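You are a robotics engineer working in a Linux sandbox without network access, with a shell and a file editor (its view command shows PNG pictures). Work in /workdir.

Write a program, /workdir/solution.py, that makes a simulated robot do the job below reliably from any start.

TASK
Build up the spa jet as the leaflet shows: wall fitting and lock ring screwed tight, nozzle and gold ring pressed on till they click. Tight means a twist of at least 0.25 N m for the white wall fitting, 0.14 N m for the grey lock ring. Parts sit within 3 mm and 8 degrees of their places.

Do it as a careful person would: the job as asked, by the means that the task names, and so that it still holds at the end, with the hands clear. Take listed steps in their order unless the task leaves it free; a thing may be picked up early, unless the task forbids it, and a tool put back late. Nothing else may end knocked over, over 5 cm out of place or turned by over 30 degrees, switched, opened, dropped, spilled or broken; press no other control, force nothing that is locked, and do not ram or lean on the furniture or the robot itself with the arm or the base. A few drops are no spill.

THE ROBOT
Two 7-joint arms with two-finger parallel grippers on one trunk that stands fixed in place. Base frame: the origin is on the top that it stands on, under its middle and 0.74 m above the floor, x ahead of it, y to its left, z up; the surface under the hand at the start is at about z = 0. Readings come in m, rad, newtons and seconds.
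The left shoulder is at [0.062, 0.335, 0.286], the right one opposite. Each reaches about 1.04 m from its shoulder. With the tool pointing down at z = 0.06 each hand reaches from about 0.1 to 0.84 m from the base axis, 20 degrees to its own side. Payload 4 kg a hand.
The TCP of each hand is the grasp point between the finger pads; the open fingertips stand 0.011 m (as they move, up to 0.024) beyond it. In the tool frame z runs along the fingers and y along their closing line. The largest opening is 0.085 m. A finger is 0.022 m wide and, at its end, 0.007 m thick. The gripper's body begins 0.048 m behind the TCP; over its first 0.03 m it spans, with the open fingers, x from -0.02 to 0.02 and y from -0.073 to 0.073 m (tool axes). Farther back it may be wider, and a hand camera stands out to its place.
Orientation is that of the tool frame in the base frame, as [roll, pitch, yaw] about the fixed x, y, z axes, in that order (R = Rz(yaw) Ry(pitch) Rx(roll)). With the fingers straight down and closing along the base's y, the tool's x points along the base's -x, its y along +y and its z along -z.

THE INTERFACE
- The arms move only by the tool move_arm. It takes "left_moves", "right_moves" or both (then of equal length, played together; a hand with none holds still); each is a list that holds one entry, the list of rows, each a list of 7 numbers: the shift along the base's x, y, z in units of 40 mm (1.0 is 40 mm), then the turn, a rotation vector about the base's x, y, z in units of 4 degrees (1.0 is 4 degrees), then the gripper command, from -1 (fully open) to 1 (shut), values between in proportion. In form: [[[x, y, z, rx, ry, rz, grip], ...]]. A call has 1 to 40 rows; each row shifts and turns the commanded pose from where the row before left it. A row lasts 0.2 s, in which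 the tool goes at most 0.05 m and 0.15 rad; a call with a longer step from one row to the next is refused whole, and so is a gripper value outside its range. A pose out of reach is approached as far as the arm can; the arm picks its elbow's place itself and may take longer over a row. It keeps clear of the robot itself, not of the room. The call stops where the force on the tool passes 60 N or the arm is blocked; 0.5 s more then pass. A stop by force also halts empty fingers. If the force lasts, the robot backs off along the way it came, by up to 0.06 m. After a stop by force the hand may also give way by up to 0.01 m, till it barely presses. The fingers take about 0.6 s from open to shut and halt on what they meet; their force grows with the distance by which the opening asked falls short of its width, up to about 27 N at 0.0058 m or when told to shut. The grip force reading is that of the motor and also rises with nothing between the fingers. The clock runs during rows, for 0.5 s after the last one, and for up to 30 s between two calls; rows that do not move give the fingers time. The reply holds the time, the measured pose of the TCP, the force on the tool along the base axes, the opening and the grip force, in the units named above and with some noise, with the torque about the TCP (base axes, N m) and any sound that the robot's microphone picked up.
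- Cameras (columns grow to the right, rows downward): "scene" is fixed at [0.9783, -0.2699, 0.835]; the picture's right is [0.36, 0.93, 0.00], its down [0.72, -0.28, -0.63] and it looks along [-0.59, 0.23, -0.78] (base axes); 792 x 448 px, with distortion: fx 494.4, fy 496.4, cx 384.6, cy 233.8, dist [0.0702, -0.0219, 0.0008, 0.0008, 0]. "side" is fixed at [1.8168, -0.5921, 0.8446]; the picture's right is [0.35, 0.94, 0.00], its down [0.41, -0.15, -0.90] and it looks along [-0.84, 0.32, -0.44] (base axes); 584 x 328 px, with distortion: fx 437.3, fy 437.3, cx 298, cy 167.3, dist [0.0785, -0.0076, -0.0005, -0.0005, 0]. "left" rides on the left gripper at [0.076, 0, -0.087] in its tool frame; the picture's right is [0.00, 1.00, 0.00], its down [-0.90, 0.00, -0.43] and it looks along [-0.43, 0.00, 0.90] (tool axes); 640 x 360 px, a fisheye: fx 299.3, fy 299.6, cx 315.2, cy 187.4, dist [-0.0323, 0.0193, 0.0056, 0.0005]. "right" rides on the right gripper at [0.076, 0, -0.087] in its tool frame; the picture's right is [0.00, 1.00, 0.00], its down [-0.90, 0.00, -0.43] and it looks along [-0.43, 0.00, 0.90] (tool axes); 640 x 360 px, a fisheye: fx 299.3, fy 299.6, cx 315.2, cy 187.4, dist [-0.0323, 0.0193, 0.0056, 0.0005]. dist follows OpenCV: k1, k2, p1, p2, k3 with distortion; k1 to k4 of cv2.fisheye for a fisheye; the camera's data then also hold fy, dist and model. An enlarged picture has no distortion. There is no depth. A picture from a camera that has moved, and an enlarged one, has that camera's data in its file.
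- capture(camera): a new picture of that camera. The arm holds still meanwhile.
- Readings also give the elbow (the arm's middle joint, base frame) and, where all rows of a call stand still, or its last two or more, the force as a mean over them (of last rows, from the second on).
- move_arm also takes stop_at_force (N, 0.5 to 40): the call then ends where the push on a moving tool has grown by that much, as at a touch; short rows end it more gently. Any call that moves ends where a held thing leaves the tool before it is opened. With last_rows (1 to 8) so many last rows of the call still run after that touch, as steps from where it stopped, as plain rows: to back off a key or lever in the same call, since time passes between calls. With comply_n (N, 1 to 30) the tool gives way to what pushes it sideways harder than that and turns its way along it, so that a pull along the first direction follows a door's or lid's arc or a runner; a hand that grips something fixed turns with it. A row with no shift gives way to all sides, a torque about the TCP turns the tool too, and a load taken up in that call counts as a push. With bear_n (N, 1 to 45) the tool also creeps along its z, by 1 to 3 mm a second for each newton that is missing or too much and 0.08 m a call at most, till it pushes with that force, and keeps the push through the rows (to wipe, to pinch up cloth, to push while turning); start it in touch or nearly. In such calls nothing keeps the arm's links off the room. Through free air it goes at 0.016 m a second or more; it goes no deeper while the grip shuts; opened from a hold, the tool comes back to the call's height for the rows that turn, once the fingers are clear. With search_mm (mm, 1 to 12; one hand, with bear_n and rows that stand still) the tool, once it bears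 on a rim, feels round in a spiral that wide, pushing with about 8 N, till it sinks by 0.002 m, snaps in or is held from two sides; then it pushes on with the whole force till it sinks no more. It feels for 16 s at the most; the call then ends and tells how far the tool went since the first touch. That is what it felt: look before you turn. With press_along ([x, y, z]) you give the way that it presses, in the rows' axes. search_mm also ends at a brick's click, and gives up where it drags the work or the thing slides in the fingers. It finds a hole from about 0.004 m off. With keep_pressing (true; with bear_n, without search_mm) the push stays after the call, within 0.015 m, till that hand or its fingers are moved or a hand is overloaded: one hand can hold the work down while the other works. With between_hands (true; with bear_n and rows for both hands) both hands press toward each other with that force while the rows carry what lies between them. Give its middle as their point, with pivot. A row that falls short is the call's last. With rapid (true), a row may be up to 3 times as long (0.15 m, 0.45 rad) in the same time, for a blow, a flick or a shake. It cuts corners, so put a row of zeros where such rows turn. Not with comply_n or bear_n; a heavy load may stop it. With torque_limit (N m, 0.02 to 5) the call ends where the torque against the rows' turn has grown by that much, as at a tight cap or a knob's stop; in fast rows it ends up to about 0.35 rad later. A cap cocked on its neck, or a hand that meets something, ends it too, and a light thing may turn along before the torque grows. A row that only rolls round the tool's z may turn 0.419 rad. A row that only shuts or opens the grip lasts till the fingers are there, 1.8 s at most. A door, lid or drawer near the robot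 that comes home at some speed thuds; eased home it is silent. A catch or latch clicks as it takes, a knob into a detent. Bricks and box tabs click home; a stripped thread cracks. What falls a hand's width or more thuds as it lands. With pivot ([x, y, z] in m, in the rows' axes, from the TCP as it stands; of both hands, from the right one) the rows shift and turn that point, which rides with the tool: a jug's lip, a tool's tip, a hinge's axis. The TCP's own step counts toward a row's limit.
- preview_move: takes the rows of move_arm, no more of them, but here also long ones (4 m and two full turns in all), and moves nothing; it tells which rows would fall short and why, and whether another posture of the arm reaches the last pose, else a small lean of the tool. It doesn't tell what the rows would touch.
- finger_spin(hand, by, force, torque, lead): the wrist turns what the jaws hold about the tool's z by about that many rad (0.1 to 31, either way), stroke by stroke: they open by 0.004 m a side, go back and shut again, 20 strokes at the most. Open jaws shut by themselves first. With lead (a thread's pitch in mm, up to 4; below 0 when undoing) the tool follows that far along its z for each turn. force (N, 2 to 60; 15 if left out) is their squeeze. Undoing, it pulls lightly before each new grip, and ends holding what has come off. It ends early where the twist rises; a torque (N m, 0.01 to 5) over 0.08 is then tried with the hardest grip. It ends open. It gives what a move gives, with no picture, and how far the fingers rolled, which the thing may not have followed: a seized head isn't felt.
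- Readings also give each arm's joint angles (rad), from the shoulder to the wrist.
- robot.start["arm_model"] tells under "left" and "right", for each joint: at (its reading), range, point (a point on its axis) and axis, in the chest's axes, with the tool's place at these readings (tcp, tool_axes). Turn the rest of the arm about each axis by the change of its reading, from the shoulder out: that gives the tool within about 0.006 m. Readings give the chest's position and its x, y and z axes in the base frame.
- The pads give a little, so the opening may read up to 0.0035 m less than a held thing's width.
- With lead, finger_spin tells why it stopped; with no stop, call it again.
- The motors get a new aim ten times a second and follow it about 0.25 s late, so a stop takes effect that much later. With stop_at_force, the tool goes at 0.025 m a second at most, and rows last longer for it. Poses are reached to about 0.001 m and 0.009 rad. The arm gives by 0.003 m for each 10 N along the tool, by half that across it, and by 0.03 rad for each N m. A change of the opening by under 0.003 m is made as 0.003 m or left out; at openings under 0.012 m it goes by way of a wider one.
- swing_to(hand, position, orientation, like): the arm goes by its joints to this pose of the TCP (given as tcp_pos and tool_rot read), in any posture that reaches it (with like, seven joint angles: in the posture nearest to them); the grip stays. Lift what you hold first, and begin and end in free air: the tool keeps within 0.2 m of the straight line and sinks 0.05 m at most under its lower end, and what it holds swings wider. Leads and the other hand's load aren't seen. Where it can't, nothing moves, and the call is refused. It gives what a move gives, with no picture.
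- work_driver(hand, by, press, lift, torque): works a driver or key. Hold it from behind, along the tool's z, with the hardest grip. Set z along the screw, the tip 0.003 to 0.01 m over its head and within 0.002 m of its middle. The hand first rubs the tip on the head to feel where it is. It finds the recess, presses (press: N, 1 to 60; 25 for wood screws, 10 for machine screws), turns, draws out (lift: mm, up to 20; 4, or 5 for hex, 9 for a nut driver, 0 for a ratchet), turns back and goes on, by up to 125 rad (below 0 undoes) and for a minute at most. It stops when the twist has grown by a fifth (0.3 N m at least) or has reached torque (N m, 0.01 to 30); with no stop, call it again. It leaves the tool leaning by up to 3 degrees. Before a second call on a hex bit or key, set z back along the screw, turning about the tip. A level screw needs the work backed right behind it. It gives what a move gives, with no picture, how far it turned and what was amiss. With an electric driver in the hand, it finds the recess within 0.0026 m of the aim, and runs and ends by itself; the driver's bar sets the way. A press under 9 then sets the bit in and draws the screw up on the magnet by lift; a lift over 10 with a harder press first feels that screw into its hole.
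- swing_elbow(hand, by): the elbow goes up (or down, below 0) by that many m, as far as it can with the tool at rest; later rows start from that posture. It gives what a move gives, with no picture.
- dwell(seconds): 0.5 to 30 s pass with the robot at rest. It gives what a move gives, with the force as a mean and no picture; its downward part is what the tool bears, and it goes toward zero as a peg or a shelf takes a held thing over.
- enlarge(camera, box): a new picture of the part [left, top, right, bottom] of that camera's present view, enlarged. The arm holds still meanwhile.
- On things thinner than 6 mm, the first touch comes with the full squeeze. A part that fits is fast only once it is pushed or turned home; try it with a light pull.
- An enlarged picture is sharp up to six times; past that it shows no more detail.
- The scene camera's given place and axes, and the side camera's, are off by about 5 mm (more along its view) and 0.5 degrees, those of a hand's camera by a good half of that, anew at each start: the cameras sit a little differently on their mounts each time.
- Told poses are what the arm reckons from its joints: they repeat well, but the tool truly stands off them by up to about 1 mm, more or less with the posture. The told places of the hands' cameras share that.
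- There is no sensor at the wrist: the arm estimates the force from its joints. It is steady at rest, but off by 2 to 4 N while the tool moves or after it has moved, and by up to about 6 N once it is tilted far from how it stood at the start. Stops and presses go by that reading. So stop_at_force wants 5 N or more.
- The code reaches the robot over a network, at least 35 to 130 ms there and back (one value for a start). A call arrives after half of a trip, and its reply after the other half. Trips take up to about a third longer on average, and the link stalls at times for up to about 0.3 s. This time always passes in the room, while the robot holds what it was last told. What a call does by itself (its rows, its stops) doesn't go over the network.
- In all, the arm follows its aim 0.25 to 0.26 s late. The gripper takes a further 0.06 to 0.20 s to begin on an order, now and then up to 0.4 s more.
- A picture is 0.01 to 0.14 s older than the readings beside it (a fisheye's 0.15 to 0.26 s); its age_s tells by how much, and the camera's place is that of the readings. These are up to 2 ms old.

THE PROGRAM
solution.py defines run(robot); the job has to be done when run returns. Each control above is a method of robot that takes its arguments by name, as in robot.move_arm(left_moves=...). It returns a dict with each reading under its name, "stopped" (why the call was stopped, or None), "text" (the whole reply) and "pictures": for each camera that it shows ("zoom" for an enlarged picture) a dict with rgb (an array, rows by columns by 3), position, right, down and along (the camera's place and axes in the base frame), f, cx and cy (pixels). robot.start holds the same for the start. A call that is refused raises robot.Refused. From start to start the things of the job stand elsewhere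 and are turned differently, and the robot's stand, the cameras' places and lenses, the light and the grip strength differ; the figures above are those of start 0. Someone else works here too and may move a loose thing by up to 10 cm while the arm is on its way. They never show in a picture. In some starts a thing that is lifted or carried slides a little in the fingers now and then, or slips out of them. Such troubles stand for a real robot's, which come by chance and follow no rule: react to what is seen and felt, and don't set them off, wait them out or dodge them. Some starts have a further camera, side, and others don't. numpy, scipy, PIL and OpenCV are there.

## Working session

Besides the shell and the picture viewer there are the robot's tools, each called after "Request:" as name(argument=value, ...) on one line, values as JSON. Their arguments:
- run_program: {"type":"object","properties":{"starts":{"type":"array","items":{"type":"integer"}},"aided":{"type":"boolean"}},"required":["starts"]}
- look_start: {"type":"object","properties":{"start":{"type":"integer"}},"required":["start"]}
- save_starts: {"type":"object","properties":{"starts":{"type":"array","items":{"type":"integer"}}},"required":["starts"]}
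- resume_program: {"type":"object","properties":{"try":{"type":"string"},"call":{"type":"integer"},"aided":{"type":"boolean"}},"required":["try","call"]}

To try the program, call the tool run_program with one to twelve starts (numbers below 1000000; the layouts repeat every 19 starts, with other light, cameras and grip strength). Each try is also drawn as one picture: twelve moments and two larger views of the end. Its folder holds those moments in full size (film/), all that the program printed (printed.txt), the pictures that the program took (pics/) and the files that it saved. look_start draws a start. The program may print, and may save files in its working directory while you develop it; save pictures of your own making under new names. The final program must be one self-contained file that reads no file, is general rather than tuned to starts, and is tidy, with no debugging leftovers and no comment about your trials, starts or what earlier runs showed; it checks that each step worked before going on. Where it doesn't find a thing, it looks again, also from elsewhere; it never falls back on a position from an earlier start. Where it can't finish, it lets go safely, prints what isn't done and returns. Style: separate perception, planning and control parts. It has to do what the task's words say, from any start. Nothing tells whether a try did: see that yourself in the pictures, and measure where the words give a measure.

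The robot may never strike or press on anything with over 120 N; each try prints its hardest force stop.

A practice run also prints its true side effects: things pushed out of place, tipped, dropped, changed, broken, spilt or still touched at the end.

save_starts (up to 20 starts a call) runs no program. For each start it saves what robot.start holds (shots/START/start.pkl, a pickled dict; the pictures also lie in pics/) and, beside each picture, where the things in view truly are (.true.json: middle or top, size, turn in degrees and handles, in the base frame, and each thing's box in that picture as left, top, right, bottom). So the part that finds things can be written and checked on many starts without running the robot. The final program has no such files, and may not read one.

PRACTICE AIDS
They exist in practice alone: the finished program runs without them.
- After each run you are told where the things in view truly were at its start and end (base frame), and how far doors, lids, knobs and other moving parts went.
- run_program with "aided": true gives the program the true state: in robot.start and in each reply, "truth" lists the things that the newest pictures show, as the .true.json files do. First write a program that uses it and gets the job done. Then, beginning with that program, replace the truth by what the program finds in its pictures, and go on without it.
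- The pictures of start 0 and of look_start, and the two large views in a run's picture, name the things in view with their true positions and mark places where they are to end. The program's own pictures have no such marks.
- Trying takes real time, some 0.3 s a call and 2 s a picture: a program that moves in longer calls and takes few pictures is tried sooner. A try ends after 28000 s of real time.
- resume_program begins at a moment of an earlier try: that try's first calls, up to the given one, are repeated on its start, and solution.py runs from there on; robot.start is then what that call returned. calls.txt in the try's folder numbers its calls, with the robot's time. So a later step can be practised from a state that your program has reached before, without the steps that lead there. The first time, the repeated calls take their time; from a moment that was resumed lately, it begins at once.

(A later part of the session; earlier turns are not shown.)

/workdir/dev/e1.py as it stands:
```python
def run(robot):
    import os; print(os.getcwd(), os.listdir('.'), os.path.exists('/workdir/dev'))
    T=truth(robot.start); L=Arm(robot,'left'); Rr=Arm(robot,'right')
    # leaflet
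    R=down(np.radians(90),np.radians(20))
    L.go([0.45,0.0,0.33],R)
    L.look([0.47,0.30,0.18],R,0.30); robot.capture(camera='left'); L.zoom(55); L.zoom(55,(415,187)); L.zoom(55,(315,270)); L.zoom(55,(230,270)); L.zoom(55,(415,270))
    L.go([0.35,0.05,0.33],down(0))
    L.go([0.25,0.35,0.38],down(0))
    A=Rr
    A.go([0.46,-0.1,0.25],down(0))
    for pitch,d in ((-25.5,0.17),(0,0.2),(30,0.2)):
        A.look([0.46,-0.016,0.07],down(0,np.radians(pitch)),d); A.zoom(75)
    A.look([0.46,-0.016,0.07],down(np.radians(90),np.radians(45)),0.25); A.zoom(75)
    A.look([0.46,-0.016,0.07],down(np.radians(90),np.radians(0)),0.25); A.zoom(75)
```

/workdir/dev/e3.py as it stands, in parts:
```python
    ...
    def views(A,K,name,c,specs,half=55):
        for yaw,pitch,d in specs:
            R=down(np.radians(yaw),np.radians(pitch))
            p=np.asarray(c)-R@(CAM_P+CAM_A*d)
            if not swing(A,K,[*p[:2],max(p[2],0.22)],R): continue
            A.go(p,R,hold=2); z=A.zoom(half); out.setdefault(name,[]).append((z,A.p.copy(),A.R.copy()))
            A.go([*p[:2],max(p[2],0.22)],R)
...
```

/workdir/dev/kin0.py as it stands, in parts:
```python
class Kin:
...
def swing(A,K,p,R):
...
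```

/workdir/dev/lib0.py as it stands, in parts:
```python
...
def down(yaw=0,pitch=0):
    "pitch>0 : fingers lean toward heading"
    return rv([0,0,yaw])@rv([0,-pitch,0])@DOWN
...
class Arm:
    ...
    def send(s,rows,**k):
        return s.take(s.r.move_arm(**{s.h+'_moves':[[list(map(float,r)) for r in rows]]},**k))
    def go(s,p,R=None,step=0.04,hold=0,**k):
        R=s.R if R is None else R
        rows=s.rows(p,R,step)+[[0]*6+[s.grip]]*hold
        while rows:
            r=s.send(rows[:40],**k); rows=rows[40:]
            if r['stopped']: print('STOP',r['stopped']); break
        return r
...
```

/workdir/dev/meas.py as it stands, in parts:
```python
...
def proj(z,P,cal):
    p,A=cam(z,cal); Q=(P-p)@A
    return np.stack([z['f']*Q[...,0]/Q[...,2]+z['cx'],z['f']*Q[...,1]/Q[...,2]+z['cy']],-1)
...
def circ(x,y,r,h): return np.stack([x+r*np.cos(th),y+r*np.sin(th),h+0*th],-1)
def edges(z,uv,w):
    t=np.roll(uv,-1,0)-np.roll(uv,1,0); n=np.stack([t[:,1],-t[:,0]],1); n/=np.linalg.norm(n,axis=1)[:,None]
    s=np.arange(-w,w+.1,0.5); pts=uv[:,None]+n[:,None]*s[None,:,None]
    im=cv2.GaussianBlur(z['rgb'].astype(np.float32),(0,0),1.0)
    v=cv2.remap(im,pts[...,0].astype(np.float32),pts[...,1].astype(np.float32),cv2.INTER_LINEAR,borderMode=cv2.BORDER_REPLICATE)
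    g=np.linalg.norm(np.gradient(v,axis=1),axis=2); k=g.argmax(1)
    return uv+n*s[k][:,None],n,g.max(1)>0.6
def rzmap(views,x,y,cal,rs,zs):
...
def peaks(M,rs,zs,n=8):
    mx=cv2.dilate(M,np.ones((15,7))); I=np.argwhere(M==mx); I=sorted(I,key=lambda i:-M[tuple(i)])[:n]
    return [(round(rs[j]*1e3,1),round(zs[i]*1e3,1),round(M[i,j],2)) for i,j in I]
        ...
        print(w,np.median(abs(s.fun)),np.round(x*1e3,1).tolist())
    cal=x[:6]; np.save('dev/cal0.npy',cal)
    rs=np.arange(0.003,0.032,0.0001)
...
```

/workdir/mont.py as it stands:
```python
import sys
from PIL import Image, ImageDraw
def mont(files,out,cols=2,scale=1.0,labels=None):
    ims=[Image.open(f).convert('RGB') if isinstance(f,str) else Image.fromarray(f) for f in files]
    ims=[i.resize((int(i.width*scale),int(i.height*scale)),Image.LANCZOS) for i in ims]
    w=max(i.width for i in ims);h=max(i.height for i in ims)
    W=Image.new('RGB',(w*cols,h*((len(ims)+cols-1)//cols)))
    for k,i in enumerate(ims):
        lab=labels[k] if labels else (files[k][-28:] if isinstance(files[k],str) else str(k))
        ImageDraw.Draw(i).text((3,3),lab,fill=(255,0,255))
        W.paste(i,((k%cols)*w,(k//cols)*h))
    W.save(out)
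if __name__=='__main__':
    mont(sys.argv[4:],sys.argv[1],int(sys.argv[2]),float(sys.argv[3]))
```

View /workdir/v/a.png

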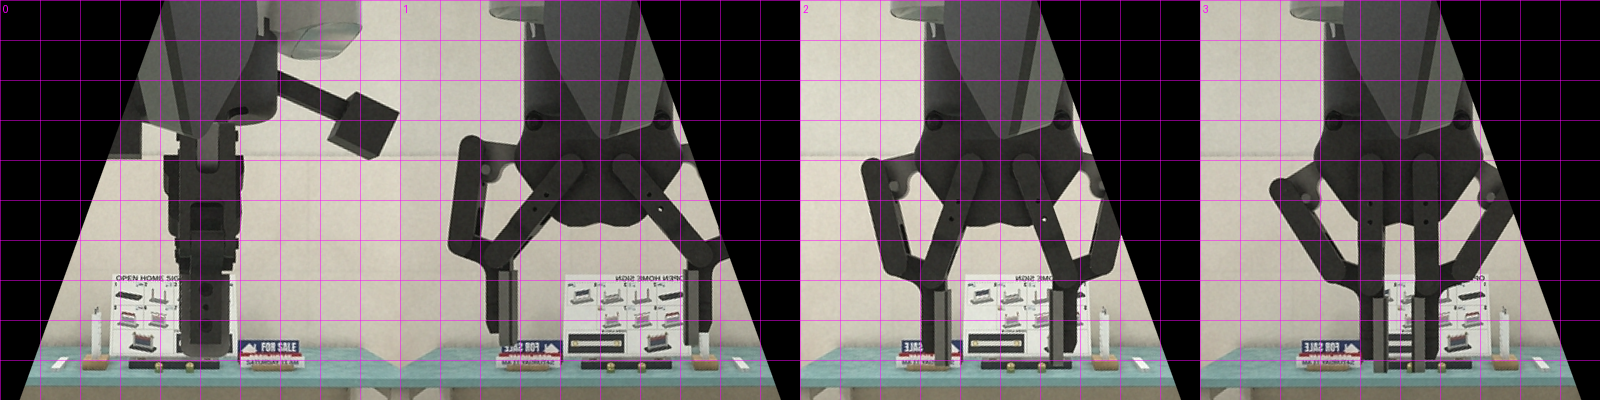

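```bash
cd /workdir; cat > dev/meas2.py <<'EOF'
import sys; sys.path[:0]=['/workdir','/workdir/dev']
from meas import *
o=pickle.load(open('runs/006_start0/views.pkl','rb'))
V={k:[v[0] for v in vs] for k,vs in o.items()}
cals={}
for name in ('bodyR','bodyL'):
    x=np.r_[np.zeros(6),0.46,-0.016,0.0285,0.081]
    for w in (20,12,8,4,3,3):
        obs=[(z,*edges(z,proj(z,circ(*x[6:]),x[:6]),w)) for z in V[name]]
        def res(x): return np.concatenate([(((proj(z,circ(*x[6:]),x[:6])-e)*n).sum(1))[ok] for z,e,n,ok in obs]+[x[:3]/0.003*3,x[3:6]/0.006*3])
        s=least_squares(res,x,loss='cauchy',f_scale=w/4,x_scale=0.001); x=s.x
    print(name,np.median(abs(s.fun)),np.round(x*1e3,1).tolist()); cals[name]=x
    for z,e,n,ok in obs:
        t=least_squares(lambda c:(((proj(z,circ(*c,x[9]),x[:6])-e)*n).sum(1))[ok],x[6:9],loss='cauchy',x_scale=0.001); print('   ',np.round((t.x-x[6:9])*1e3,2),round(np.median(abs(t.fun)),2))
x=cals['bodyR']; cal=x[:6]; np.save('dev/cal0.npy',cal)
rs=np.arange(0.003,0.032,0.0001)
ims=[]
for n,c,zs in [('bodyR',x[6:8],np.arange(0.045,0.092,0.0002)),('fit',[0.156,0.074],np.arange(0,0.047,0.0002))]:
    M=rzmap(V[n],*c,cal,rs,zs); print(n,str(peaks(M,rs,zs,10)).replace('np.float64',''))
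for n,i,c,zs in [('bodyR',0,x[6:8],0),('bodyR',6,x[6:8],0)]:
    z=V[n][i]; im=z['rgb'].copy()
    for p in proj(z,circ(*x[6:]),cal): cv2.circle(im,tuple(np.round(p).astype(int)),1,(255,0,0))
    ims.append(im)
mont([v['rgb'][::-1,::-1].copy() for v in V['gold']+V['fit'][2:3]+V['eye'][1:]+V['block'][:1]]+ims,'v/a.png',4,0.55)
EOF
python3 dev/meas2.py
```

```text
bodyR 2.091147656867367 [0.2, 1.3, -0.4, 18.2, 4.9, -0.0, 459.8, -16.0, 27.4, 80.3]
    [0.08 0.14 0.14] 2.56
    [ 0.02 -0.    0.02] 1.95
    [-0.02 -0.04  0.03] 2.13
    [-0.22  0.04 -0.16] 2.2
    [-0.46 -0.05 -0.01] 1.56
    [ 0.07  0.04 -0.15] 1.31
    [-0.3   0.6  -0.05] 1.69
    [ 0.01  0.01 -0.03] 1.73
bodyL 1.7299196625146815 [-3.4, 3.6, 2.0, 17.3, 16.6, -64.0, 459.9, -16.0, 26.7, 81.9]
    [-0.09 -0.12  0.05] 2.05
    [-0.18  0.11 -0.  ] 1.61
    [ 0.12  0.02 -0.  ] 1.84
    [ 0.03 -0.1   0.08] 1.89
    [ 0.02 -0.05  0.02] 1.5
    [ 0.02  0.01 -0.08] 1.03
    [ 0.01  0.07 -0.03] 1.68
bodyR [((21.7), (57.8), (1.9)), ((26.5), (54.2), (1.9)), ((22.5), (61.2), (1.9)), ((23.6), (65.4), (1.88)), ((26.7), (57.8), (1.88)), ((20.0), (75.8), (1.86)), ((26.6), (63.0), (1.85)), ((25.8), (52.6), (1.85)), ((22.9), (63.4), (1.83)), ((26.0), (60.2), (1.83))]
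fit [((16.5), (31.6), (2.77)), ((17.2), (32.6), (2.63)), ((20.7), (31.4), (2.43)), ((9.7), (17.4), (2.38)), ((21.3), (30.8), (2.33)), ((18.1), (33.4), (2.3)), ((8.9), (15.0), (2.26)), ((19.9), (28.4), (2.24)), ((18.5), (16.2), (2.24)), ((9.2), (18.4), (2.23))]
```

View /workdir/v/a.png

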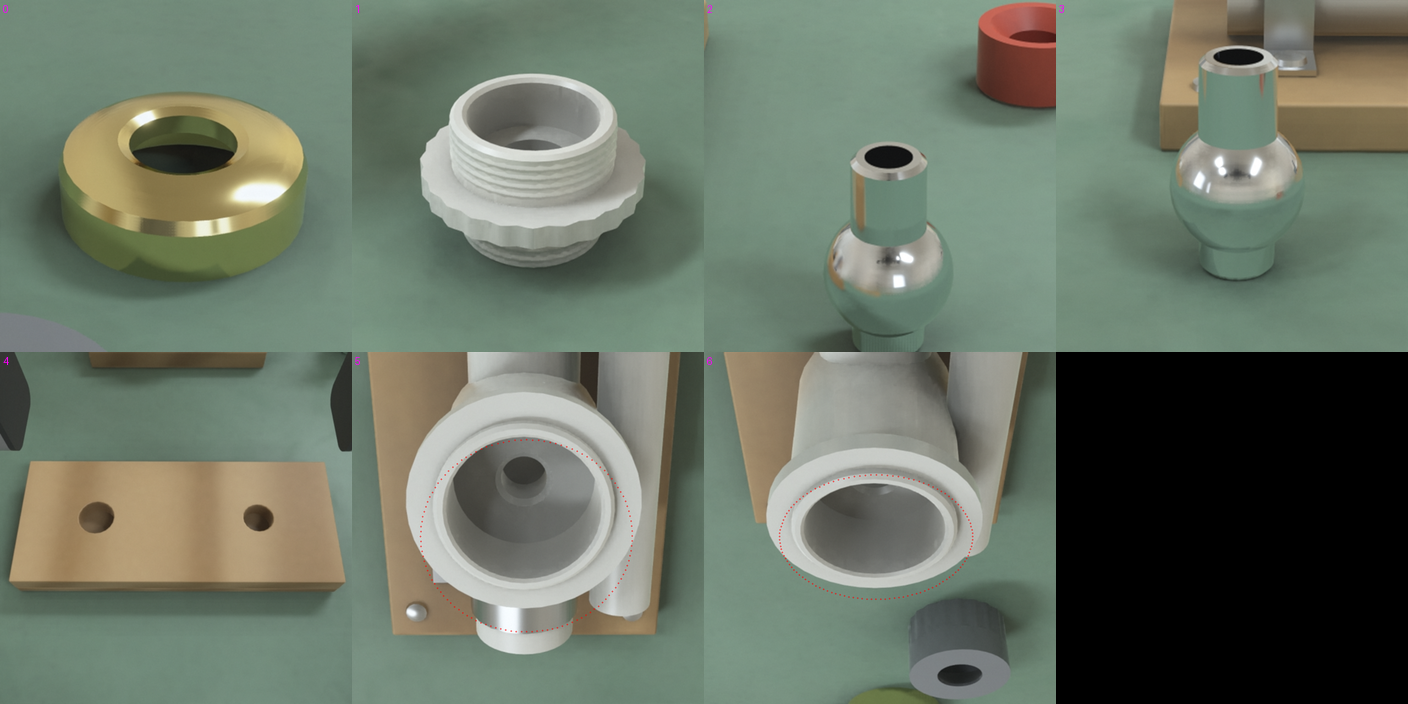

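```bash
cd /workdir; cat > dev/meas2.py <<'EOF'
import sys; sys.path[:0]=['/workdir','/workdir/dev']
from meas import *
o=pickle.load(open('runs/006_start0/views.pkl','rb'))
V={k:[v[0] for v in vs] for k,vs in o.items()}
cals={}
for name in ('bodyR','bodyL'):
    x=np.r_[np.zeros(6),0.46,-0.016,0.031,0.068]
    for w in (20,12,8,4,3,3):
        obs=[(z,*edges(z,proj(z,circ(*x[6:]),x[:6]),w)) for z in V[name]]
        def res(x): return np.concatenate([(((proj(z,circ(*x[6:]),x[:6])-e)*n).sum(1))[ok] for z,e,n,ok in obs]+[x[:3]/0.003*3,x[3:6]/0.006*3])
        s=least_squares(res,x,loss='cauchy',f_scale=w/4,x_scale=0.001); x=s.x
    print(name,np.median(abs(s.fun)),np.round(x*1e3,1).tolist()); cals[name]=x
    for z,e,n,ok in obs:
        t=least_squares(lambda c:(((proj(z,circ(*c,x[9]),x[:6])-e)*n).sum(1))[ok],x[6:9],loss='cauchy',x_scale=0.001); print('   ',np.round((t.x-x[6:9])*1e3,2),round(np.median(abs(t.fun)),2),end='')
x=cals['bodyR']; cal=x[:6]; np.save('dev/cal0.npy',cal)
rs=np.arange(0.003,0.033,0.0001)
def show(M): 
    M=cv2.resize(np.uint8(np.clip(M[::-1]/4,0,1)**2*255),None,fx=2,fy=4); M[::-1][::100]=120; M[:,140::200]=120; return np.dstack([M]*3)
ims=[]
for n,c,zs in [('bodyR',x[6:8],np.arange(0.04,0.08,0.0002)),('fit',[0.156,0.074],np.arange(0,0.04,0.0002))]:
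    M=rzmap(V[n],*c,cal,rs,zs); print(n,str(peaks(M,rs,zs,10)).replace('np.float64','')); ims.append(show(M))
mont(ims,'v/a.png',2,0.8)
EOF
python3 dev/meas2.py
```

```text
bodyR 1.7859716788392437 [-5.1, -4.4, -14.3, -21.7, 17.4, 189.8, 460.4, -16.3, 32.3, 69.2]
    [-0.01  0.09 -0.09] 0.56    [-0.14 -0.   -0.15] 2.09    [-0.02 -0.07  0.08] 1.83    [ 0.08 -0.03  0.1 ] 1.82    [0.17 0.12 0.07] 1.39    [0.58 0.13 0.51] 1.62    [ 0.06 -0.01 -0.11] 1.37    [ 0.03 -0.01  0.07] 1.44bodyL 1.6345824966089202 [-3.6, -13.3, 3.4, -40.8, 14.1, -0.9, 459.2, -16.6, 31.2, 60.5]
    [ 0.27  0.09 -0.12] 1.45    [-0.02 -0.03  0.03] 2.17    [ 0.03 -0.01  0.02] 1.66    [-0.15  0.02  0.08] 1.6    [-0.01 -0.01 -0.04] 1.85    [-0.03 -0.04 -0.01] 0.84    [-0.09  0.03 -0.01] 1.59bodyR [((25.0), (71.0), (2.01)), ((25.4), (70.4), (2.0)), ((23.2), (75.8), (1.93)), ((26.3), (68.8), (1.92)), ((24.8), (68.2), (1.91)), ((25.6), (66.6), (1.89)), ((24.7), (64.8), (1.88)), ((24.1), (72.8), (1.88)), ((24.1), (70.2), (1.85)), ((21.9), (74.8), (1.78))]
fit [((22.0), (35.0), (2.13)), ((14.2), (20.8), (2.12)), ((13.4), (14.8), (2.02)), ((16.7), (2.2), (2.01)), ((13.6), (26.6), (2.0)), ((18.1), (3.6), (1.98)), ((15.1), (11.0), (1.97)), ((13.1), (24.2), (1.97)), ((14.7), (11.8), (1.96)), ((26.6), (28.8), (1.96))]
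```

View /workdir/v/a.png

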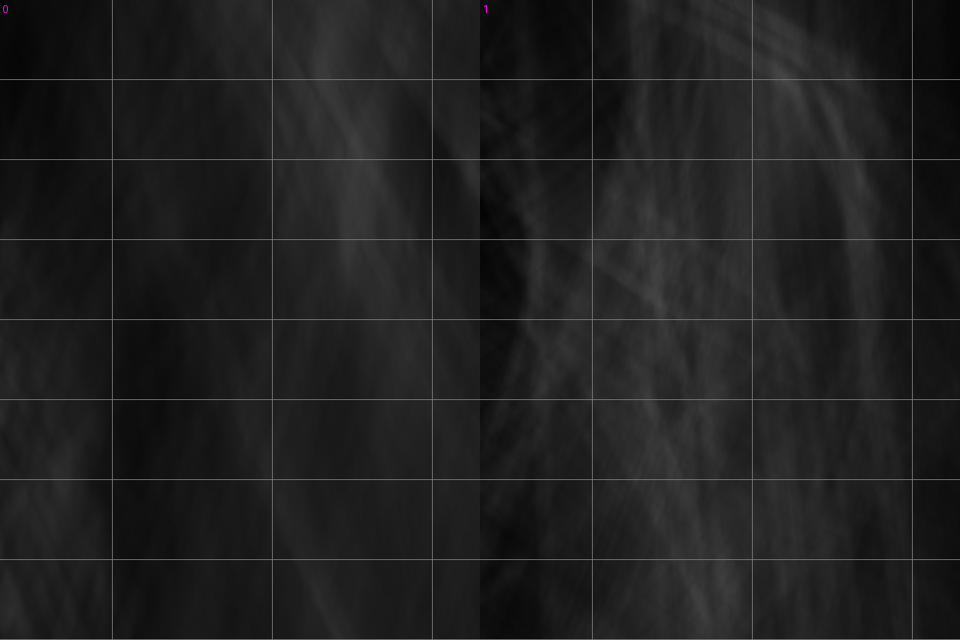

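```bash
cd /workdir; cat > dev/meas3.py <<'EOF'
import sys; sys.path[:0]=['/workdir','/workdir/dev']
from meas import *
o=pickle.load(open('runs/006_start0/views.pkl','rb'))
V={k:[v[0] for v in vs] for k,vs in o.items()}
rs=np.arange(0.015,0.035,0.0002); zs=np.arange(0.055,0.085,0.0003)
for i in (0,1,2,3,5,6):
    print(i,str(peaks(rzmap([V['bodyR'][i]],0.46,-0.016,np.zeros(6),rs,zs),rs,zs,4)).replace('np.float64',''))
EOF
python3 dev/meas3.py
```

```text
0 [((25.2), (59.2), (3.43)), ((23.0), (70.3), (3.32)), ((22.6), (66.4), (3.24)), ((23.6), (62.8), (3.19))]
1 [((15.8), (58.3), (2.07)), ((33.0), (77.2), (2.06)), ((16.8), (64.0), (1.99)), ((16.8), (55.6), (1.92))]
2 [((18.6), (85.0), (1.93)), ((22.6), (74.2), (1.84)), ((23.4), (75.7), (1.8)), ((21.6), (70.6), (1.78))]
3 [((15.0), (76.6), (2.03)), ((15.0), (81.7), (2.01)), ((33.8), (69.4), (1.84)), ((34.8), (74.5), (1.78))]
5 [((21.8), (67.0), (3.74)), ((24.0), (59.2), (3.66)), ((25.6), (65.2), (3.32)), ((24.4), (77.5), (2.89))]
6 [((24.0), (76.3), (3.48)), ((21.2), (79.6), (3.4)), ((25.8), (81.1), (2.84)), ((23.6), (82.6), (2.83))]
```

```bash
cd /workdir; sed -i 's/0.46,-0.016,0.031,0.068/0.45,-0.016,0.030,0.074/; s/0.04,0.08,0.0002/0.045,0.085,0.0002/' dev/meas2.py; python3 dev/meas2.py
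```

```text
bodyR 2.147391066093228 [-3.0, 1.2, -12.8, -7.7, 11.6, -0.3, 449.1, -17.5, 29.9, 76.6]
    [0.08 0.06 0.04] 2.26    [ 0.06  0.03 -0.05] 1.87    [-0.01 -0.04  0.06] 2.21    [0.17 0.14 0.05] 1.96    [ 0.07  0.13 -0.11] 1.8    [-0.32 -0.22  0.08] 1.72    [-0.02 -0.02  0.18] 1.66    [-0.02 -0.04  0.01] 2.44bodyL 0.5159405968403196 [-0.1, 0.8, -3.6, -1.7, 1.4, -1.2, 450.2, -17.1, 29.0, 84.0]
    [-0.22 -0.11 -0.02] 0.28    [-0.13  0.05  0.01] 0.26    [ 0.03  0.16 -0.04] 0.2    [ 0.16 -0.02 -0.  ] 0.2    [-0.   -0.09 -0.03] 0.29    [0.03 0.01 0.01] 0.15    [0.04 0.02 0.01] 0.37bodyR [((5.1), (71.2), (2.31)), ((20.7), (85.0), (2.1)), ((9.6), (58.4), (1.96)), ((23.1), (85.0), (1.94)), ((27.4), (83.2), (1.92)), ((25.8), (84.6), (1.92)), ((6.6), (73.0), (1.91)), ((28.4), (82.2), (1.9)), ((27.9), (80.6), (1.89)), ((9.0), (60.6), (1.88))]
fit [((19.7), (37.8), (2.2)), ((21.1), (37.0), (2.16)), ((13.6), (23.0), (2.11)), ((19.2), (28.4), (2.1)), ((13.9), (13.2), (2.08)), ((20.5), (39.2), (2.06)), ((24.7), (37.8), (2.05)), ((18.6), (39.2), (2.04)), ((14.0), (16.2), (2.03)), ((15.9), (26.2), (2.02))]
```

View /workdir/v/a.png

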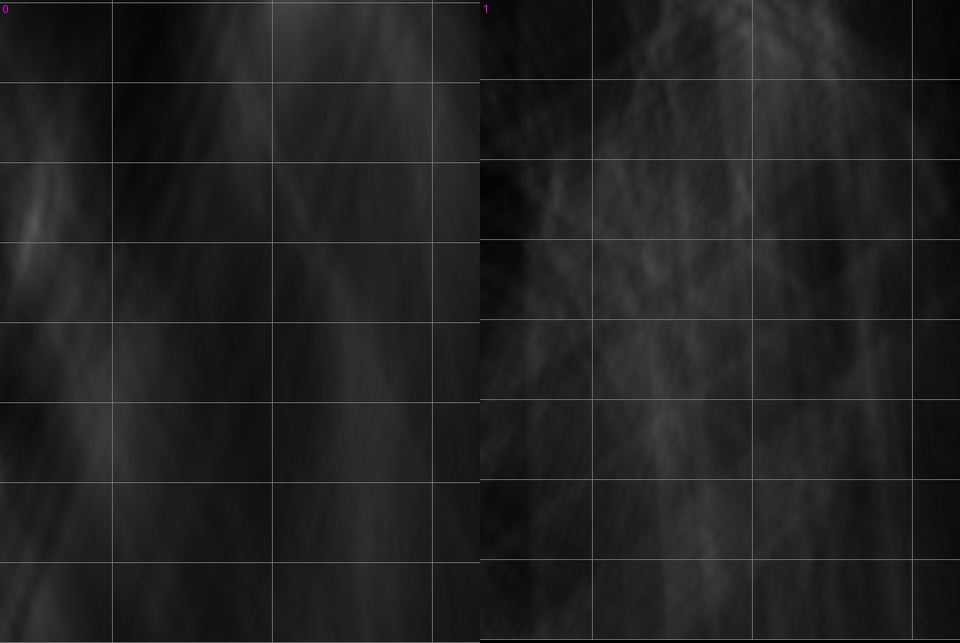

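```bash
cd /workdir; sed -i 's/0.45,-0.016,0.030,0.074/0.45,-0.017,0.029,0.083/; s/0.045,0.085,0.0002/0.055,0.095,0.0002/' dev/meas2.py; python3 dev/meas2.py
```

```text
bodyR 0.5003071709014277 [1.5, -1.4, 2.2, -1.4, -1.1, -0.7, 450.0, -16.4, 29.0, 83.8]
    [-0.06 -0.05  0.02] 0.26    [-0.03  0.16 -0.03] 0.25    [ 0.   -0.02 -0.05] 0.24    [-0.09 -0.02 -0.01] 0.27    [ 0.1  -0.06  0.03] 0.26    [ 0.01 -0.01  0.02] 0.17    [0.28 0.09 0.04] 0.22    [-0.01  0.01  0.01] 0.44bodyL 0.5234756742839495 [-0.1, 0.8, -3.6, -1.7, 1.3, -1.1, 450.2, -17.1, 29.0, 84.0]
    [-0.21 -0.11 -0.02] 0.21    [-0.13  0.05  0.01] 0.27    [ 0.03  0.16 -0.04] 0.21    [ 0.16 -0.02 -0.  ] 0.22    [-0.01 -0.09 -0.03] 0.26    [0.04 0.01 0.01] 0.12    [0.05 0.02 0.  ] 0.39bodyR [((18.8), (86.2), (3.96)), ((22.2), (85.6), (3.85)), ((29.0), (83.8), (3.83)), ((19.7), (87.0), (3.73)), ((6.1), (64.4), (3.56)), ((23.0), (84.2), (3.51)), ((21.2), (87.2), (3.12)), ((21.9), (80.6), (3.01)), ((20.0), (83.6), (2.95)), ((18.6), (66.4), (2.93))]
fit [((16.4), (33.2), (3.06)), ((9.6), (19.8), (2.74)), ((20.6), (33.2), (2.64)), ((19.8), (34.4), (2.59)), ((17.1), (34.4), (2.58)), ((9.4), (14.4), (2.53)), ((16.7), (36.2), (2.51)), ((20.4), (30.8), (2.51)), ((8.9), (21.0), (2.47)), ((21.1), (25.0), (2.47))]
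```

```bash
cd /workdir; python3 - <<'EOF'
import pickle
for s in (0,1,2,4,5,9,14,18):
    st=pickle.load(open(f'shots/{s}/start.pkl','rb'))
    print(s,st['left_tcp_pos'],st['left_joint angles'],st['left_elbow'],'|',st['right_tcp_pos'],st['right_joint angles'],st['right_elbow'])
EOF
cat > dev/e4.py <<'EOF'
def run(robot):
    L=Arm(robot,'left'); A=Arm(robot,'right'); KL=Kin(robot.start,'left'); KA=Kin(robot.start,'right')
    log=[]
    def rec(X,tag):
        log.append((X.h,tag,X.p.copy(),X.R.copy(),X.last[X.h+'_joint angles'],X.last[X.h+'_elbow'])); print(X.h,tag,np.round(X.p,2),X.last[X.h+'_joint angles'],X.last[X.h+'_elbow'],X.last['stopped'])
    for X,K,s,O in ((L,KL,1,A),(A,KA,-1,L)):
        O.go([*O.p[:2],0.4]);O.go([0.35,-0.33*s,0.4],down(0))
        X.go([*X.p[:2],0.4]); rec(X,'up')
        X.go([0.42,0,0.35]); rec(X,'a'); X.go([0.42,0,0.2]); rec(X,'b')
        X.go([0.42,0,0.2],down(s*1.5)); rec(X,'yaw'); X.go([0.42,0,0.2],down(s*3.0)); rec(X,'yaw2');X.go([0.42,0,0.2],down(s*1.5)); X.go([0.42,0,0.2],down(0)); rec(X,'yaw0')
        X.go([0.2,-0.15*s,0.2]); rec(X,'c'); X.go([0.42,0,0.2]); rec(X,'b')
        swing(X,K,X.p,X.R); rec(X,'sw')
        X.send([[0]*6+[-1]]*10); rec(X,'still')
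        for i in range(3):
            X.go([0.42,0,0.25]); X.go([0.42,0,0.2]); rec(X,'updown')
        X.go([0.42,0,0.25],step=0.005); rec(X,'slow')
        t=time.time(); r=robot.preview_move(**{X.h+'_moves':[[[0,-3*s,0,0,0,0,-1],[-3,0,0,0,0,0,-1]]]}); print(r['text'],time.time()-t)
        r=robot.preview_move(**{X.h+'_moves':[[[-9,0,0,0,0,0,-1]]]}); print(r['text'])
    pickle.dump(log,open('log.pkl','wb'))
EOF
cat dev/lib0.py dev/kin0.py dev/e4.py > solution.py
```

```text
0 [0.3631, 0.0984, 0.349] [0.358, 0.187, -0.358, 1.529, 0.065, 1.436, 2.424] [0.1328, 0.3091, 0.6999] | [0.4739, -0.2662, 0.2982] [-0.621, 0.569, -1.276, 1.534, 0.546, 1.445, 2.461] [0.234, -0.467, 0.644]
1 [0.4387, 0.3215, 0.3314] [-0.908, 0.576, -1.539, 1.569, 0.576, 1.555, 2.503] [0.189, 0.5131, 0.6418] | [0.4497, -0.0947, 0.2764] [0.23, 0.419, -0.464, 1.477, 0.19, 1.292, 2.429] [0.2249, -0.297, 0.6711]
2 [0.4111, 0.2064, 0.3463] [-0.527, 0.328, -1.178, 1.548, 0.305, 1.468, 2.48] [0.168, 0.403, 0.6859] | [0.4228, -0.181, 0.3541] [-0.333, 0.326, -1.002, 1.471, 0.274, 1.492, 2.475] [0.1799, -0.3801, 0.6861]
4 [0.3684, 0.0756, 0.3719] [0.483, 0.218, -0.264, 1.412, 0.056, 1.518, 2.398] [0.142, 0.2941, 0.697] | [0.3566, -0.2907, 0.378] [1.941, -0.524, 1.147, 1.691, 0.476, 1.672, 2.342] [0.1431, -0.5182, 0.6529]
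5 [0.4379, 0.1387, 0.3308] [0.154, 0.305, -0.433, 1.447, 0.127, 1.417, 2.553] [0.1838, 0.317, 0.688] | [0.496, -0.2226, 0.2816] [-0.346, 0.517, -0.941, 1.478, 0.421, 1.358, 2.52] [0.248, -0.4072, 0.6539]
9 [0.5379, 0.078, 0.3127] [0.229, 0.623, -0.531, 1.047, 0.3, 1.541, 2.459] [0.2981, 0.2811, 0.6301] | [0.4584, -0.2938, 0.2792] [-0.768, 0.698, -1.511, 1.637, 0.702, 1.48, 2.34] [0.2429, -0.5219, 0.612]
14 [0.4515, 0.0862, 0.3252] [0.321, 0.391, -0.358, 1.337, 0.134, 1.436, 2.47] [0.212, 0.2849, 0.6761] | [0.4415, -0.3172, 0.3104] [-0.88, 0.654, -1.587, 1.613, 0.654, 1.548, 2.409] [0.211, -0.5311, 0.6228]
18 [0.4, 0.5216, 0.3401] [-0.115, 0.195, 0.503, 1.552, -0.096, 1.419, -2.517] [0.144, 0.3462, 0.698] | [0.3758, 0.0201, 0.2954] [0.834, 0.401, 0.002, 1.388, 0.0, 1.353, 2.307] [0.1741, -0.2118, 0.6731]
```

Request:
run_program(starts=[0,2])

```text
start 0: the program ran to its end; ended at 80 s after 44 calls; force stops 0; side effects: none; picture: runs/007_start0/film.png
truly, at the start (base frame, m): black gasket middle [0.157, -0.121, 0.011], turned 10.0 degrees; red ball seat middle [0.501, -0.16, 0.009], turned -139.0 degrees; silver eyeball middle [0.382, -0.119, 0.021], turned 43.0 degrees; blue nozzle middle [0.396, 0.126, 0.009], turned -115.0 degrees; white wall fitting middle [0.156, 0.074, 0.018], turned -98.0 degrees; grey lock ring middle [0.631, 0.025, 0.015], turned 102.0 degrees; gold face ring middle [0.726, -0.006, 0.009], turned 83.0 degrees; spa jet leaflet middle [0.498, 0.283, 0.133], turned 6.0 degrees; jet parts block middle [0.26, -0.016, 0.008], turned 0.0 degrees
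truly, at the end (base frame, m): black gasket middle [0.157, -0.121, 0.011], turned 10.0 degrees; red ball seat middle [0.501, -0.16, 0.009], turned -139.0 degrees; silver eyeball middle [0.382, -0.119, 0.021], turned 43.0 degrees; blue nozzle middle [0.396, 0.126, 0.009], turned -115.0 degrees; white wall fitting middle [0.156, 0.074, 0.018], turned -98.0 degrees; grey lock ring middle [0.631, 0.025, 0.015], turned 102.0 degrees; gold face ring middle [0.726, -0.006, 0.009], turned 83.0 degrees; jet parts block middle [0.26, -0.016, 0.008], turned 0.0 degrees; spa jet leaflet middle [0.498, 0.283, 0.133], turned 6.0 degrees; gasket rest middle [0.157, -0.121, 0.004], turned 10.0 degrees
01] perr [-0.0001  0.     -0.0005] fkerr [ 0.0006 -0.0003  0.0002] None
left sw [ 0.42 -0.    0.2 ] [0.478, 0.56, -0.421, 1.511, 0.248, 1.122, 2.189] [0.259, 0.234, 0.644] None
left still [ 0.42 -0.    0.2 ] [0.478, 0.559, -0.421, 1.511, 0.248, 1.122, 2.189] [0.259, 0.234, 0.644] None
left updown [ 0.42 -0.    0.2 ] [0.473, 0.562, -0.433, 1.51, 0.255, 1.126, 2.182] [0.26, 0.2339, 0.6431] None
left updown [ 0.42 -0.    0.2 ] [0.466, 0.564, -0.443, 1.508, 0.26, 1.129, 2.176] [0.262, 0.235, 0.6432] None
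left updown [ 0.42 -0.    0.2 ] [0.473, 0.562, -0.428, 1.511, 0.251, 1.124, 2.185] [0.2599, 0.2341, 0.6431] None
left slow [0.42 0.   0.25] [0.463, 0.513, -0.449, 1.417, 0.229, 1.262, 2.208] [0.2451, 0.2441, 0.6541] None
every row is in reach 0.08826017379760742
every row is in reach
right up [ 0.35 -0.33  0.4 ] [-1.381, 0.377, -1.871, 1.593, 0.36, 1.658, 2.663] [0.0751, -0.4789, 0.6789] None
right a [ 0.42 -0.    0.35] [0.209, 0.625, -1.08, 1.145, 0.545, 1.655, 1.993] [0.2979, -0.288, 0.63] None
right b [0.42 0.   0.2 ] [0.173, 0.742, -1.028, 1.501, 0.651, 1.269, 1.861] [0.3381, -0.29, 0.6001] None
right yaw [0.42 0.   0.2 ] [0.347, 0.604, -0.637, 1.51, 0.374, 1.15, 0.592] [0.2841, -0.2561, 0.6351] None
right yaw2 [0.42 0.   0.2 ] [0.564, 0.541, -0.272, 1.506, 0.148, 1.121, -0.721] [0.245, -0.2199, 0.6471] None
right yaw0 [0.42 0.   0.2 ] [0.175, 0.742, -1.023, 1.501, 0.648, 1.267, 1.868] [0.3371, -0.2889, 0.6] None
right c [0.2  0.15 0.2 ] [0.759, 0.749, -0.972, 1.452, 0.628, 1.274, 1.351] [0.2711, -0.141, 0.598] None
right b [ 0.42 -0.    0.2 ] [0.176, 0.74, -1.014, 1.494, 0.641, 1.269, 1.876] [0.337, -0.289, 0.6001] None
swing dq 0.02 dt 1.0 real 0.3 qerr [ 0.  0.  0. -0. -0.  0.  0.] perr [-0.0002  0.0002 -0.0001] fkerr [-0.0002 -0.0005 -0.0005] None
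right sw [ 0.42 -0.    0.2 ] [0.187, 0.73, -0.988, 1.494, 0.623, 1.26, 1.89] [0.333, -0.2869, 0.6031] None
right still [ 0.42 -0.    0.2 ] [0.187, 0.73, -0.99, 1.494, 0.625, 1.26, 1.89] [0.333, -0.2869, 0.6031] None
right updown [0.42 0.   0.2 ] [0.194, 0.728, -0.981, 1.496, 0.62, 1.255, 1.89] [0.3319, -0.285, 0.6041] None
right updown [0.42 0.   0.2 ] [0.195, 0.723, -0.974, 1.497, 0.614, 1.251, 1.894] [0.331, -0.285, 0.605] None
right updown [0.42 0.   0.2 ] [0.195, 0.721, -0.969, 1.497, 0.611, 1.248, 1.899] [0.3299, -0.2851, 0.6048] None
right slow [ 0.42 -0.    0.25] [0.19, 0.668, -0.998, 1.403, 0.56, 1.37, 1.944] [0.3129, -0.29, 0.6189] None
every row is in reach 0.08523106575012207
every row is in reach

start 2: the program ran to its end; ended at 75 s after 44 calls; force stops 0; side effects: none; picture: runs/007_start2/film.png
truly, at the start (base frame, m): black gasket middle [0.174, 0.272, 0.011], turned -71.0 degrees; red ball seat middle [0.155, -0.025, 0.009], turned -178.0 degrees; silver eyeball middle [0.417, -0.054, 0.021], turned -28.0 degrees; blue nozzle middle [0.457, 0.335, 0.009], turned -151.0 degrees; white wall fitting middle [0.422, 0.098, 0.018], turned 12.0 degrees; grey lock ring middle [0.209, 0.038, 0.015], turned 86.0 degrees; gold face ring middle [0.363, -0.357, 0.009], turned 27.0 degrees; spa jet leaflet middle [0.607, 0.122, 0.133], turned -88.0 degrees; jet parts block middle [0.334, 0.24, 0.008], turned -90.0 degrees; gasket rest middle [0.174, 0.272, 0.004], turned -71.0 degrees
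truly, at the end (base frame, m): black gasket middle [0.174, 0.272, 0.011], turned -71.0 degrees; red ball seat middle [0.155, -0.025, 0.009], turned -178.0 degrees; silver eyeball middle [0.417, -0.054, 0.021], turned -28.0 degrees; blue nozzle middle [0.457, 0.335, 0.009], turned -151.0 degrees; white wall fitting middle [0.422, 0.098, 0.018], turned 12.0 degrees; grey lock ring middle [0.209, 0.038, 0.015], turned 86.0 degrees; gold face ring middle [0.363, -0.357, 0.009], turned 27.0 degrees; spa jet leaflet middle [0.607, 0.122, 0.133], turned -88.0 degrees; jet parts block middle [0.334, 0.24, 0.008], turned -90.0 degrees; gasket rest middle [0.174, 0.272, 0.004], turned -71.0 degrees
0.0004 -0.0003 -0.0001] fkerr [-0.     -0.0004 -0.0001] None
left sw [0.42 0.   0.2 ] [0.229, 0.686, -0.892, 1.506, 0.56, 1.216, 1.934] [0.3172, 0.2779, 0.6149] None
left still [0.42 0.   0.2 ] [0.229, 0.686, -0.892, 1.506, 0.56, 1.216, 1.932] [0.318, 0.2779, 0.615] None
left updown [0.42 0.   0.2 ] [0.232, 0.686, -0.887, 1.503, 0.559, 1.218, 1.936] [0.3181, 0.2769, 0.6141] None
left updown [ 0.42 -0.    0.2 ] [0.234, 0.684, -0.885, 1.501, 0.555, 1.22, 1.939] [0.3169, 0.277, 0.6151] None
left updown [ 0.42 -0.    0.2 ] [0.236, 0.681, -0.881, 1.503, 0.552, 1.218, 1.939] [0.3161, 0.2759, 0.6161] None
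left slow [0.42 0.   0.25] [0.227, 0.63, -0.911, 1.41, 0.504, 1.34, 1.983] [0.299, 0.2831, 0.6289] None
every row is in reach 0.07244873046875
every row is in reach
right up [ 0.35 -0.33  0.4 ] [-1.283, 0.48, -1.93, 1.59, 0.452, 1.714, 2.522] [0.0998, -0.5151, 0.6621] None
right a [ 0.42 -0.    0.35] [0.192, 0.644, -1.14, 1.148, 0.579, 1.669, 1.965] [0.3048, -0.2921, 0.6261] None
right b [0.42 0.   0.2 ] [0.154, 0.77, -1.08, 1.501, 0.693, 1.29, 1.831] [0.347, -0.2951, 0.5921] None
right yaw [0.42 0.   0.2 ] [0.318, 0.627, -0.705, 1.503, 0.422, 1.171, 0.541] [0.2929, -0.2609, 0.6288] None
right yaw2 [0.42 0.   0.2 ] [0.541, 0.539, -0.312, 1.513, 0.175, 1.114, -0.74] [0.247, -0.224, 0.648] None
right yaw0 [ 0.42 -0.    0.2 ] [0.152, 0.761, -1.073, 1.504, 0.688, 1.283, 1.833] [0.344, -0.2951, 0.594] None
right c [0.2  0.15 0.2 ] [0.749, 0.763, -1.007, 1.454, 0.66, 1.288, 1.318] [0.276, -0.1411, 0.594] None
right b [ 0.42 -0.    0.2 ] [0.148, 0.764, -1.08, 1.503, 0.688, 1.286, 1.831] [0.3449, -0.2959, 0.593] None
swing dq 0.09 dt 1.1 real 0.3 qerr [ 0.01 -0.01  0.01  0.   -0.   -0.   -0.  ] perr [-0.0001  0.0002  0.    ] fkerr [-0.0002  0.0003  0.0004] None
right sw [ 0.42 -0.    0.2 ] [0.187, 0.719, -0.983, 1.504, 0.62, 1.248, 1.883] [0.33, -0.2871, 0.6059] None
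right still [ 0.42 -0.    0.2 ] [0.185, 0.719, -0.984, 1.504, 0.62, 1.248, 1.881] [0.33, -0.288, 0.606] None
right updown [0.42 0.   0.2 ] [0.188, 0.723, -0.977, 1.503, 0.613, 1.244, 1.888] [0.3311, -0.287, 0.605] None
right updown [ 0.42 -0.    0.2 ] [0.188, 0.719, -0.972, 1.503, 0.609, 1.241, 1.894] [0.33, -0.2871, 0.6062] None
right updown [0.42 0.   0.2 ] [0.194, 0.716, -0.965, 1.501, 0.604, 1.241, 1.895] [0.3291, -0.286, 0.607] None
right slow [0.42 0.   0.25] [0.187, 0.665, -0.997, 1.407, 0.553, 1.363, 1.943] [0.3122, -0.2909, 0.62] None
every row is in reach 0.08032464981079102
every row is in reach
```

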